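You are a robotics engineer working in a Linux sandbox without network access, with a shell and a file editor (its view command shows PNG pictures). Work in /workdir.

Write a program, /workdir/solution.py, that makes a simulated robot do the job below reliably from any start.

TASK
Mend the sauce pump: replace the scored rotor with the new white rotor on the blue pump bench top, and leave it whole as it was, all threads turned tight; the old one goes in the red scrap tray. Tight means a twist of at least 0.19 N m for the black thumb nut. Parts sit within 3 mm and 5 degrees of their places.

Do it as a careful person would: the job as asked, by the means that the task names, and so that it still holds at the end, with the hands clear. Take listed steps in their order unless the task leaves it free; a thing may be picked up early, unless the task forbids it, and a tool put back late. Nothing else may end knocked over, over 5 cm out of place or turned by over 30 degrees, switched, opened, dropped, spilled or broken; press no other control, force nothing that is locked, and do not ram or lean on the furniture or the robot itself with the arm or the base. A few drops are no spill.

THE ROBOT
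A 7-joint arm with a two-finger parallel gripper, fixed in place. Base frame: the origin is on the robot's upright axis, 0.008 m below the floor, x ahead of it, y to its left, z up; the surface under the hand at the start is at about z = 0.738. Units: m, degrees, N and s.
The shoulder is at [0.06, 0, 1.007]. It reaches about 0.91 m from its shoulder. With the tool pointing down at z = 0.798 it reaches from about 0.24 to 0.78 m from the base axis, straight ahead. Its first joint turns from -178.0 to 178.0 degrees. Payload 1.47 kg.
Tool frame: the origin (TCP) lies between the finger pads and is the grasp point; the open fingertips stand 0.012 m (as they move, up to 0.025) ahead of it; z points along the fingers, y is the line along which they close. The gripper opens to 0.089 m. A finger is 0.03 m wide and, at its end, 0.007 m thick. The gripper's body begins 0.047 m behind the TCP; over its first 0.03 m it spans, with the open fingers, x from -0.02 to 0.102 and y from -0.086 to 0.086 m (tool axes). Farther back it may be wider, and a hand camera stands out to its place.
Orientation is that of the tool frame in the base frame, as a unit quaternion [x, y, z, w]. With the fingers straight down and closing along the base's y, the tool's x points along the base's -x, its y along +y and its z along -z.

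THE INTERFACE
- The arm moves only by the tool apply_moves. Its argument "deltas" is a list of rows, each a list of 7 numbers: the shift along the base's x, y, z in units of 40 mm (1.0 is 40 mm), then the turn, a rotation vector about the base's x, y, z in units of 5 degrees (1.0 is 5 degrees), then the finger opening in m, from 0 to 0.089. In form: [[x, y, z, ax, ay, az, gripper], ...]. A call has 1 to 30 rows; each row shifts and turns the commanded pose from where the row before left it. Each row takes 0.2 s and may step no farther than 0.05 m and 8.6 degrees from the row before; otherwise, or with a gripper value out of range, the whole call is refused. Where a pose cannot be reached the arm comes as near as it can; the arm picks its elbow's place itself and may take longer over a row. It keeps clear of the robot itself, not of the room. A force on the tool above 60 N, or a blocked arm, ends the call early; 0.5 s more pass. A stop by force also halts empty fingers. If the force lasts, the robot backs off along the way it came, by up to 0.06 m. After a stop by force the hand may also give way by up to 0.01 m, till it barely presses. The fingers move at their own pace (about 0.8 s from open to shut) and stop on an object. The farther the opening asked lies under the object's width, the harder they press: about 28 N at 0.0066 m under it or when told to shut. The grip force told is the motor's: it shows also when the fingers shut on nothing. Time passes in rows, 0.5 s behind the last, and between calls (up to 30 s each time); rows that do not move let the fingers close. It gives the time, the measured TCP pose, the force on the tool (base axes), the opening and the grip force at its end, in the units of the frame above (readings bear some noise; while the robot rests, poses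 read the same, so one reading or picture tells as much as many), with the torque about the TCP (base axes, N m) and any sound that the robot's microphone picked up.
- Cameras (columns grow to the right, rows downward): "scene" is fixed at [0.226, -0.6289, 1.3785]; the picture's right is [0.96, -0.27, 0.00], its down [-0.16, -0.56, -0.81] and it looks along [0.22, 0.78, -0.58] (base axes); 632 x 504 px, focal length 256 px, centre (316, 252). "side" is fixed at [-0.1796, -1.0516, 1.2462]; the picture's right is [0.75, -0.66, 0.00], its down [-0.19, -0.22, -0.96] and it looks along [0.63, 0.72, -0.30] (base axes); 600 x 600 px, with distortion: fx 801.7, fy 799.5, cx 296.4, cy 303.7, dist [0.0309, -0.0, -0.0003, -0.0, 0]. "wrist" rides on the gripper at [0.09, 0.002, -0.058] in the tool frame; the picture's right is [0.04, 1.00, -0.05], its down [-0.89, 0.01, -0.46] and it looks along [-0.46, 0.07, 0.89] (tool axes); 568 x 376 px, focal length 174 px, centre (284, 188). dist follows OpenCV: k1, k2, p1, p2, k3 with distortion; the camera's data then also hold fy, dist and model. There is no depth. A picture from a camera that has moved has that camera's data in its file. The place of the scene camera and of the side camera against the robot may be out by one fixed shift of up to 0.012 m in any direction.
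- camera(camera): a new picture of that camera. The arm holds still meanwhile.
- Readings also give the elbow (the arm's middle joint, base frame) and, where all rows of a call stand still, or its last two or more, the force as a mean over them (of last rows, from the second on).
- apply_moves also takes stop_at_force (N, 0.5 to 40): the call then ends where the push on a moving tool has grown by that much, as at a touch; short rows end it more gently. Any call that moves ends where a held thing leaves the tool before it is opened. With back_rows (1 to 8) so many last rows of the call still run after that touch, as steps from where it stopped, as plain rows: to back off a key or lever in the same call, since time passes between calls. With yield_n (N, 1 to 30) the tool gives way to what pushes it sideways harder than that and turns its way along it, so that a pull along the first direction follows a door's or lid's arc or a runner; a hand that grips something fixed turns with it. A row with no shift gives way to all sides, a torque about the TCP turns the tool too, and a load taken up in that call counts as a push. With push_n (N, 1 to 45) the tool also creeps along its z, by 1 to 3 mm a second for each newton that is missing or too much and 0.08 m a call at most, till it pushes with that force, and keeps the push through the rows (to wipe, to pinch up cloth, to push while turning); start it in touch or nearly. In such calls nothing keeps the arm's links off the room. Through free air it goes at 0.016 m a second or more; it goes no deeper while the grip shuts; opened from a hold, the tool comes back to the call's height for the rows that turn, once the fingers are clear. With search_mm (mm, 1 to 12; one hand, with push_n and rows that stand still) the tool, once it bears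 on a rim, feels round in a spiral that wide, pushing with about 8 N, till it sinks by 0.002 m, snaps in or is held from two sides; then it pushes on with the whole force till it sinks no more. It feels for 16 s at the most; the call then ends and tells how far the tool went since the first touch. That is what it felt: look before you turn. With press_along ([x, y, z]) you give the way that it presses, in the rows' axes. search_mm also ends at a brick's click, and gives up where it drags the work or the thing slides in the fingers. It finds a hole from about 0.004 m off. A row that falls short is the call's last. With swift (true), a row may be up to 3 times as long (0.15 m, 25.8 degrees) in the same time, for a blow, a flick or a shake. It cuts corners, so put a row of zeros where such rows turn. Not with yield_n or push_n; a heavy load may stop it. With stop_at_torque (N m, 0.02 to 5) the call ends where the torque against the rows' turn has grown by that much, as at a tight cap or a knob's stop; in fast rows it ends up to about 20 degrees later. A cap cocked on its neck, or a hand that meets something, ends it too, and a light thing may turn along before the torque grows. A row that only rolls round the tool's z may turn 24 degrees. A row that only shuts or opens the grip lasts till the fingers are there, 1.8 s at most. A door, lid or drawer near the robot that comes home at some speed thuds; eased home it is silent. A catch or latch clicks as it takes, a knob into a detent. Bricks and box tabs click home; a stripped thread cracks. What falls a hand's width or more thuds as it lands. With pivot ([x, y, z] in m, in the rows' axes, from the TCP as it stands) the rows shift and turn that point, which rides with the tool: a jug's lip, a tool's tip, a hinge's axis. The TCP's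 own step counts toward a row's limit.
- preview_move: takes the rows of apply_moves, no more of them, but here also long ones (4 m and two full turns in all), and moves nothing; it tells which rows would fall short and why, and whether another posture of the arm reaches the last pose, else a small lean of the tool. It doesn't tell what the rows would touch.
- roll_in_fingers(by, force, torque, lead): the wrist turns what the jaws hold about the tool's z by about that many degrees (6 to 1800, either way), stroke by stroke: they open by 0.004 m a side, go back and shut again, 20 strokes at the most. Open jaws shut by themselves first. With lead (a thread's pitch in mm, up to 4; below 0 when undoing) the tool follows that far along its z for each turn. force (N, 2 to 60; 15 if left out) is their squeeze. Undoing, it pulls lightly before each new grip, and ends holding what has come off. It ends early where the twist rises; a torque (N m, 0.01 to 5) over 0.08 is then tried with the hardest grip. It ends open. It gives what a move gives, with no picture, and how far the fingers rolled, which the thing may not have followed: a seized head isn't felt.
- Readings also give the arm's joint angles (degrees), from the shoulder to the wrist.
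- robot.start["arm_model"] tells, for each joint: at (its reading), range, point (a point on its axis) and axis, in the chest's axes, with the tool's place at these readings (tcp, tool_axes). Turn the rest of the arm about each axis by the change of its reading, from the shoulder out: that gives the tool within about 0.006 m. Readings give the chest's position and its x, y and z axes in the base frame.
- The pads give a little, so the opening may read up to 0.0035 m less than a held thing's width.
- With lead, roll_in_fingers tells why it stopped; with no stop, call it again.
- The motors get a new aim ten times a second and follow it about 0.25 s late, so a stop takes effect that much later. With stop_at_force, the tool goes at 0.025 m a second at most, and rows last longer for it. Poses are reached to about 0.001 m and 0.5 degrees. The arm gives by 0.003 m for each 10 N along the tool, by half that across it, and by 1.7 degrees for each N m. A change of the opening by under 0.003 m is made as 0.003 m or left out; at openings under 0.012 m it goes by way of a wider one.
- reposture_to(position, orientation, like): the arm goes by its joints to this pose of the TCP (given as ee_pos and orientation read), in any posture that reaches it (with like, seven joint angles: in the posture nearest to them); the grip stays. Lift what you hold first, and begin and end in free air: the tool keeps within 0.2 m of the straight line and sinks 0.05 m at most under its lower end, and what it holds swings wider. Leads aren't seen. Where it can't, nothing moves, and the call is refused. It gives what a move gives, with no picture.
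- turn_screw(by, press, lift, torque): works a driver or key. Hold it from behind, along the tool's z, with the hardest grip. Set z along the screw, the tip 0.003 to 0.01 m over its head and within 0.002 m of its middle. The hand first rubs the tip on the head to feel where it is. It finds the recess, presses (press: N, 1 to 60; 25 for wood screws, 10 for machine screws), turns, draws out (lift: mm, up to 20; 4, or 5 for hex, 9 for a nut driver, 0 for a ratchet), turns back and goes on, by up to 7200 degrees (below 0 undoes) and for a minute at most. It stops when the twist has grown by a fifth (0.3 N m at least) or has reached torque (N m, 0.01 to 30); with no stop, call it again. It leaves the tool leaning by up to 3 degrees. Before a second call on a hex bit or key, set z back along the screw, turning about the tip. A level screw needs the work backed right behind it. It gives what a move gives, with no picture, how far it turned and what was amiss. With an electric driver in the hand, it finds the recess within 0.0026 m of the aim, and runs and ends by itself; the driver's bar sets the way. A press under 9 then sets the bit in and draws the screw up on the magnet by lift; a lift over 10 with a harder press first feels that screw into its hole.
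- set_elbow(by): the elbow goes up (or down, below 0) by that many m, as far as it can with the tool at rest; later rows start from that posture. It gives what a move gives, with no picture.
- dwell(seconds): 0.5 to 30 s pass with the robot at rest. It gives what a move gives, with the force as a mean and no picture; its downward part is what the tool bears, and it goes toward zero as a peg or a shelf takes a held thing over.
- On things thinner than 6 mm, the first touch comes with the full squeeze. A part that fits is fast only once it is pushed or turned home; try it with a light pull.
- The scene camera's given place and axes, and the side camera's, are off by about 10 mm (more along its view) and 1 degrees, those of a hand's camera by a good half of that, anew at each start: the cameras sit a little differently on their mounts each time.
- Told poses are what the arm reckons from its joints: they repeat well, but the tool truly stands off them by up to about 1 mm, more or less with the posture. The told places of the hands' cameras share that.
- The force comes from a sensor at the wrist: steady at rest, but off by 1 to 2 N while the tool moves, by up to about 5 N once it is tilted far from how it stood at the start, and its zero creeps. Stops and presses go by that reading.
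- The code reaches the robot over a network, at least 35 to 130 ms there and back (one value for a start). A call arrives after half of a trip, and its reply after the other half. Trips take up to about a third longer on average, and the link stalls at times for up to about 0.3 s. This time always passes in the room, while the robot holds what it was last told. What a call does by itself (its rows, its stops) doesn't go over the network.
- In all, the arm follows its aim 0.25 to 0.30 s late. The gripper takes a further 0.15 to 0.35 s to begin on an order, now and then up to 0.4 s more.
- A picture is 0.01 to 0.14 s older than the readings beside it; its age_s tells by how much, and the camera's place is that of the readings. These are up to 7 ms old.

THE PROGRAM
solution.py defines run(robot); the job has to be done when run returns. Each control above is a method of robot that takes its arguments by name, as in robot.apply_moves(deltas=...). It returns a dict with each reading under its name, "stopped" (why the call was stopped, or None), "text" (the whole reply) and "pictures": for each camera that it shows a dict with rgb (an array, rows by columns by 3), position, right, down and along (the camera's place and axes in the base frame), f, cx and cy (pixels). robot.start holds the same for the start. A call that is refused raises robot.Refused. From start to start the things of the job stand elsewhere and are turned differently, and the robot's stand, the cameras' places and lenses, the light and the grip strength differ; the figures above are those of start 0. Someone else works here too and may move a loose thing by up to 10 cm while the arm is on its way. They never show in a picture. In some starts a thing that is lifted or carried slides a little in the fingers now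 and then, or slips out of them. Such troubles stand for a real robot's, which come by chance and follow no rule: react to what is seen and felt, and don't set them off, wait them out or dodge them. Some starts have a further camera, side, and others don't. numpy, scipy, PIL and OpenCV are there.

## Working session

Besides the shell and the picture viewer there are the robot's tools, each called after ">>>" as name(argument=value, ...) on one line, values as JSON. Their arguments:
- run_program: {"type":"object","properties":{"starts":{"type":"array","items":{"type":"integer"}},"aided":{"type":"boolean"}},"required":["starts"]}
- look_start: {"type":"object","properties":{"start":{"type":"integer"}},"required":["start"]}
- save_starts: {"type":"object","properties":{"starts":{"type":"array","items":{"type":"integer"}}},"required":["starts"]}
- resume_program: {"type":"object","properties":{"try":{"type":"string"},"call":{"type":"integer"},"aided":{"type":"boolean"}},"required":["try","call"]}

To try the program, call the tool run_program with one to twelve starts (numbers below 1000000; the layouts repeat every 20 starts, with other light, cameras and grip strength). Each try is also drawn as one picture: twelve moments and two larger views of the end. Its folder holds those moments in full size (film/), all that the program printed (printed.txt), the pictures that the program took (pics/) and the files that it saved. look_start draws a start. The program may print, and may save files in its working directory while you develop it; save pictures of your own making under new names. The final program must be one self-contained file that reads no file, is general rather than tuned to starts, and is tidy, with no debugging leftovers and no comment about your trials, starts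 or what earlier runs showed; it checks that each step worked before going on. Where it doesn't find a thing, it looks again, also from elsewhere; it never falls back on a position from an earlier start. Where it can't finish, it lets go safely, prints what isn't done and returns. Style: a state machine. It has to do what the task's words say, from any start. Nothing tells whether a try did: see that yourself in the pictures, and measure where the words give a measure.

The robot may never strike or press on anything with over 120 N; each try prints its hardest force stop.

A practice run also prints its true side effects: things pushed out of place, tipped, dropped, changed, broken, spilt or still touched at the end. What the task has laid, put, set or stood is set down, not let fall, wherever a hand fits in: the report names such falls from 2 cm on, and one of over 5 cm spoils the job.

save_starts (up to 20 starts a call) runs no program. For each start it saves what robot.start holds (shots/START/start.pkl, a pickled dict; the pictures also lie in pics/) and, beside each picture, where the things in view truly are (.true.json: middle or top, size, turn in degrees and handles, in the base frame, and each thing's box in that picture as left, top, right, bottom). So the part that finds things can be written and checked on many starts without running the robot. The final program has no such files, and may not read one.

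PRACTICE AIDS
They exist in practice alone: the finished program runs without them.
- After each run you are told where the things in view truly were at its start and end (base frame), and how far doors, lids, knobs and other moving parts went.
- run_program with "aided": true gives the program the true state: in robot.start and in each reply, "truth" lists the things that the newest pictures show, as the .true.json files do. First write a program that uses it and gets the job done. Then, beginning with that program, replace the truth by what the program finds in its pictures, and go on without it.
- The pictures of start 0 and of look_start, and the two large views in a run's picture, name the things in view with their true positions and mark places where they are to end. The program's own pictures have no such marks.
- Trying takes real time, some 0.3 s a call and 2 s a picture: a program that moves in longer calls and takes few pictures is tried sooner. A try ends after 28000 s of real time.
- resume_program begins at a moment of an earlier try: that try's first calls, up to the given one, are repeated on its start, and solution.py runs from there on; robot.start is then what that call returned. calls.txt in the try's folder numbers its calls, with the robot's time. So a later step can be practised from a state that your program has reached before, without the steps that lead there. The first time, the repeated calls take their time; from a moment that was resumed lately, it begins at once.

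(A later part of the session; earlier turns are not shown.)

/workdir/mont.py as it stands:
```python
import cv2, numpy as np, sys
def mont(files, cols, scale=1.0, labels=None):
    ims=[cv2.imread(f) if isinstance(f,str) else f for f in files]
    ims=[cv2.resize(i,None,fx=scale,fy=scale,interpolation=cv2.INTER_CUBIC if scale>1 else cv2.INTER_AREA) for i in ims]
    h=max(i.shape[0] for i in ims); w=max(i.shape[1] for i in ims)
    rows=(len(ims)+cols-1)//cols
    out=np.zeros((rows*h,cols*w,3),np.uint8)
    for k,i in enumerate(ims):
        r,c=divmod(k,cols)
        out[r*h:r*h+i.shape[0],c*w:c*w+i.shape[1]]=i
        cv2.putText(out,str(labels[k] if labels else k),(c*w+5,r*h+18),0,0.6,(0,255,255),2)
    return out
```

```bash
cd /workdir && cmp solution.py final_v3.py && cmp solution.py runs/037_start433/solution.py && echo same; grep -cE "Spy|log\(|DEV|truth|open\(|savez|pickle" solution.py; cat runs/03[67]_start*/printed.txt | grep -v "tight at" | sort | uniq -c; cat runs/03[67]_start*/printed.txt | grep -oE "0\.[0-9]+" | sort | sed -n '1p;$p'; python - <<'EOF'
import glob,cv2
from mont import mont
fs=sorted(glob.glob('runs/03[67]_start*/film.png'))
cv2.imwrite('v/a.png',mont([cv2.imread(f)[600:900,660:1260] for f in fs],4,0.7,[f.split('start')[1][:3] for f in fs]))
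EOF
```

```text
same
0
      1 Could not fit the new rotor: the white rotor slipped out of the fingers.
      1 Could not press the red caps on: the red cap slipped out of the fingers.
      1 Could not put the cover back: the cover slipped out of the fingers.
      1 Could not put the scored rotor in the scrap tray: the scored rotor slipped out of the fingers.
      2 Could not take the cover off: the cover slipped out of the fingers.
     20 The pump is mended.
0.39
0.60
```

View /workdir/v/a.png

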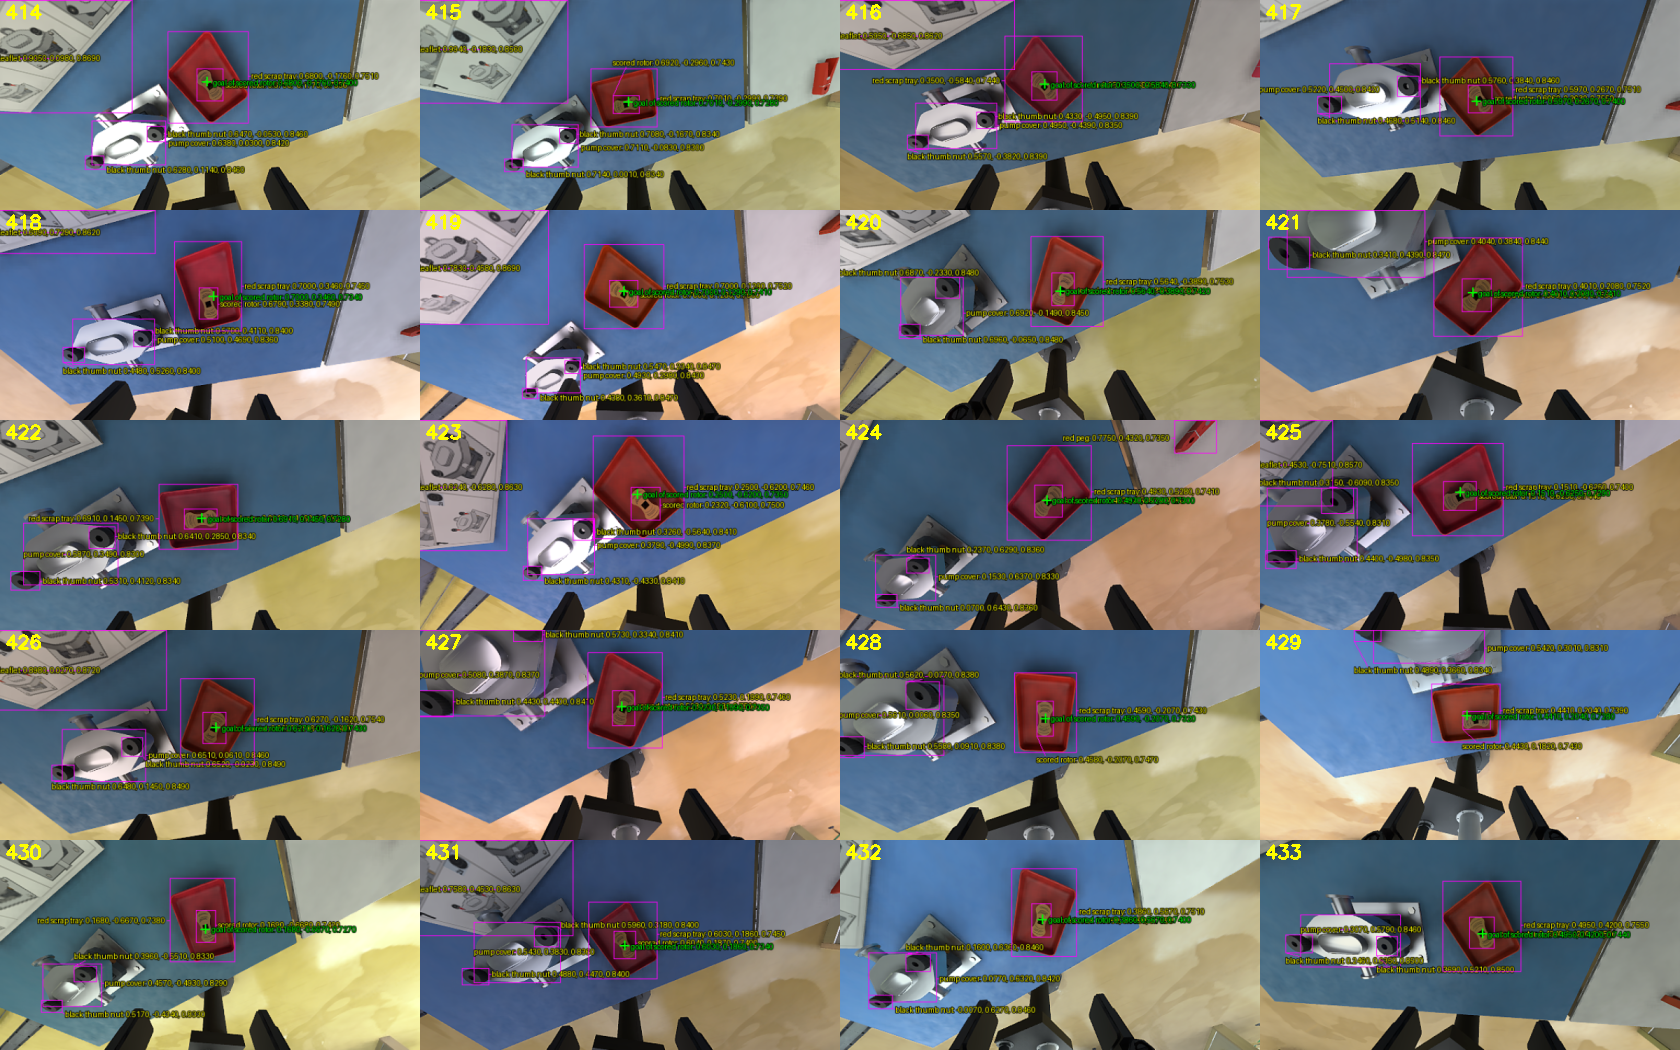

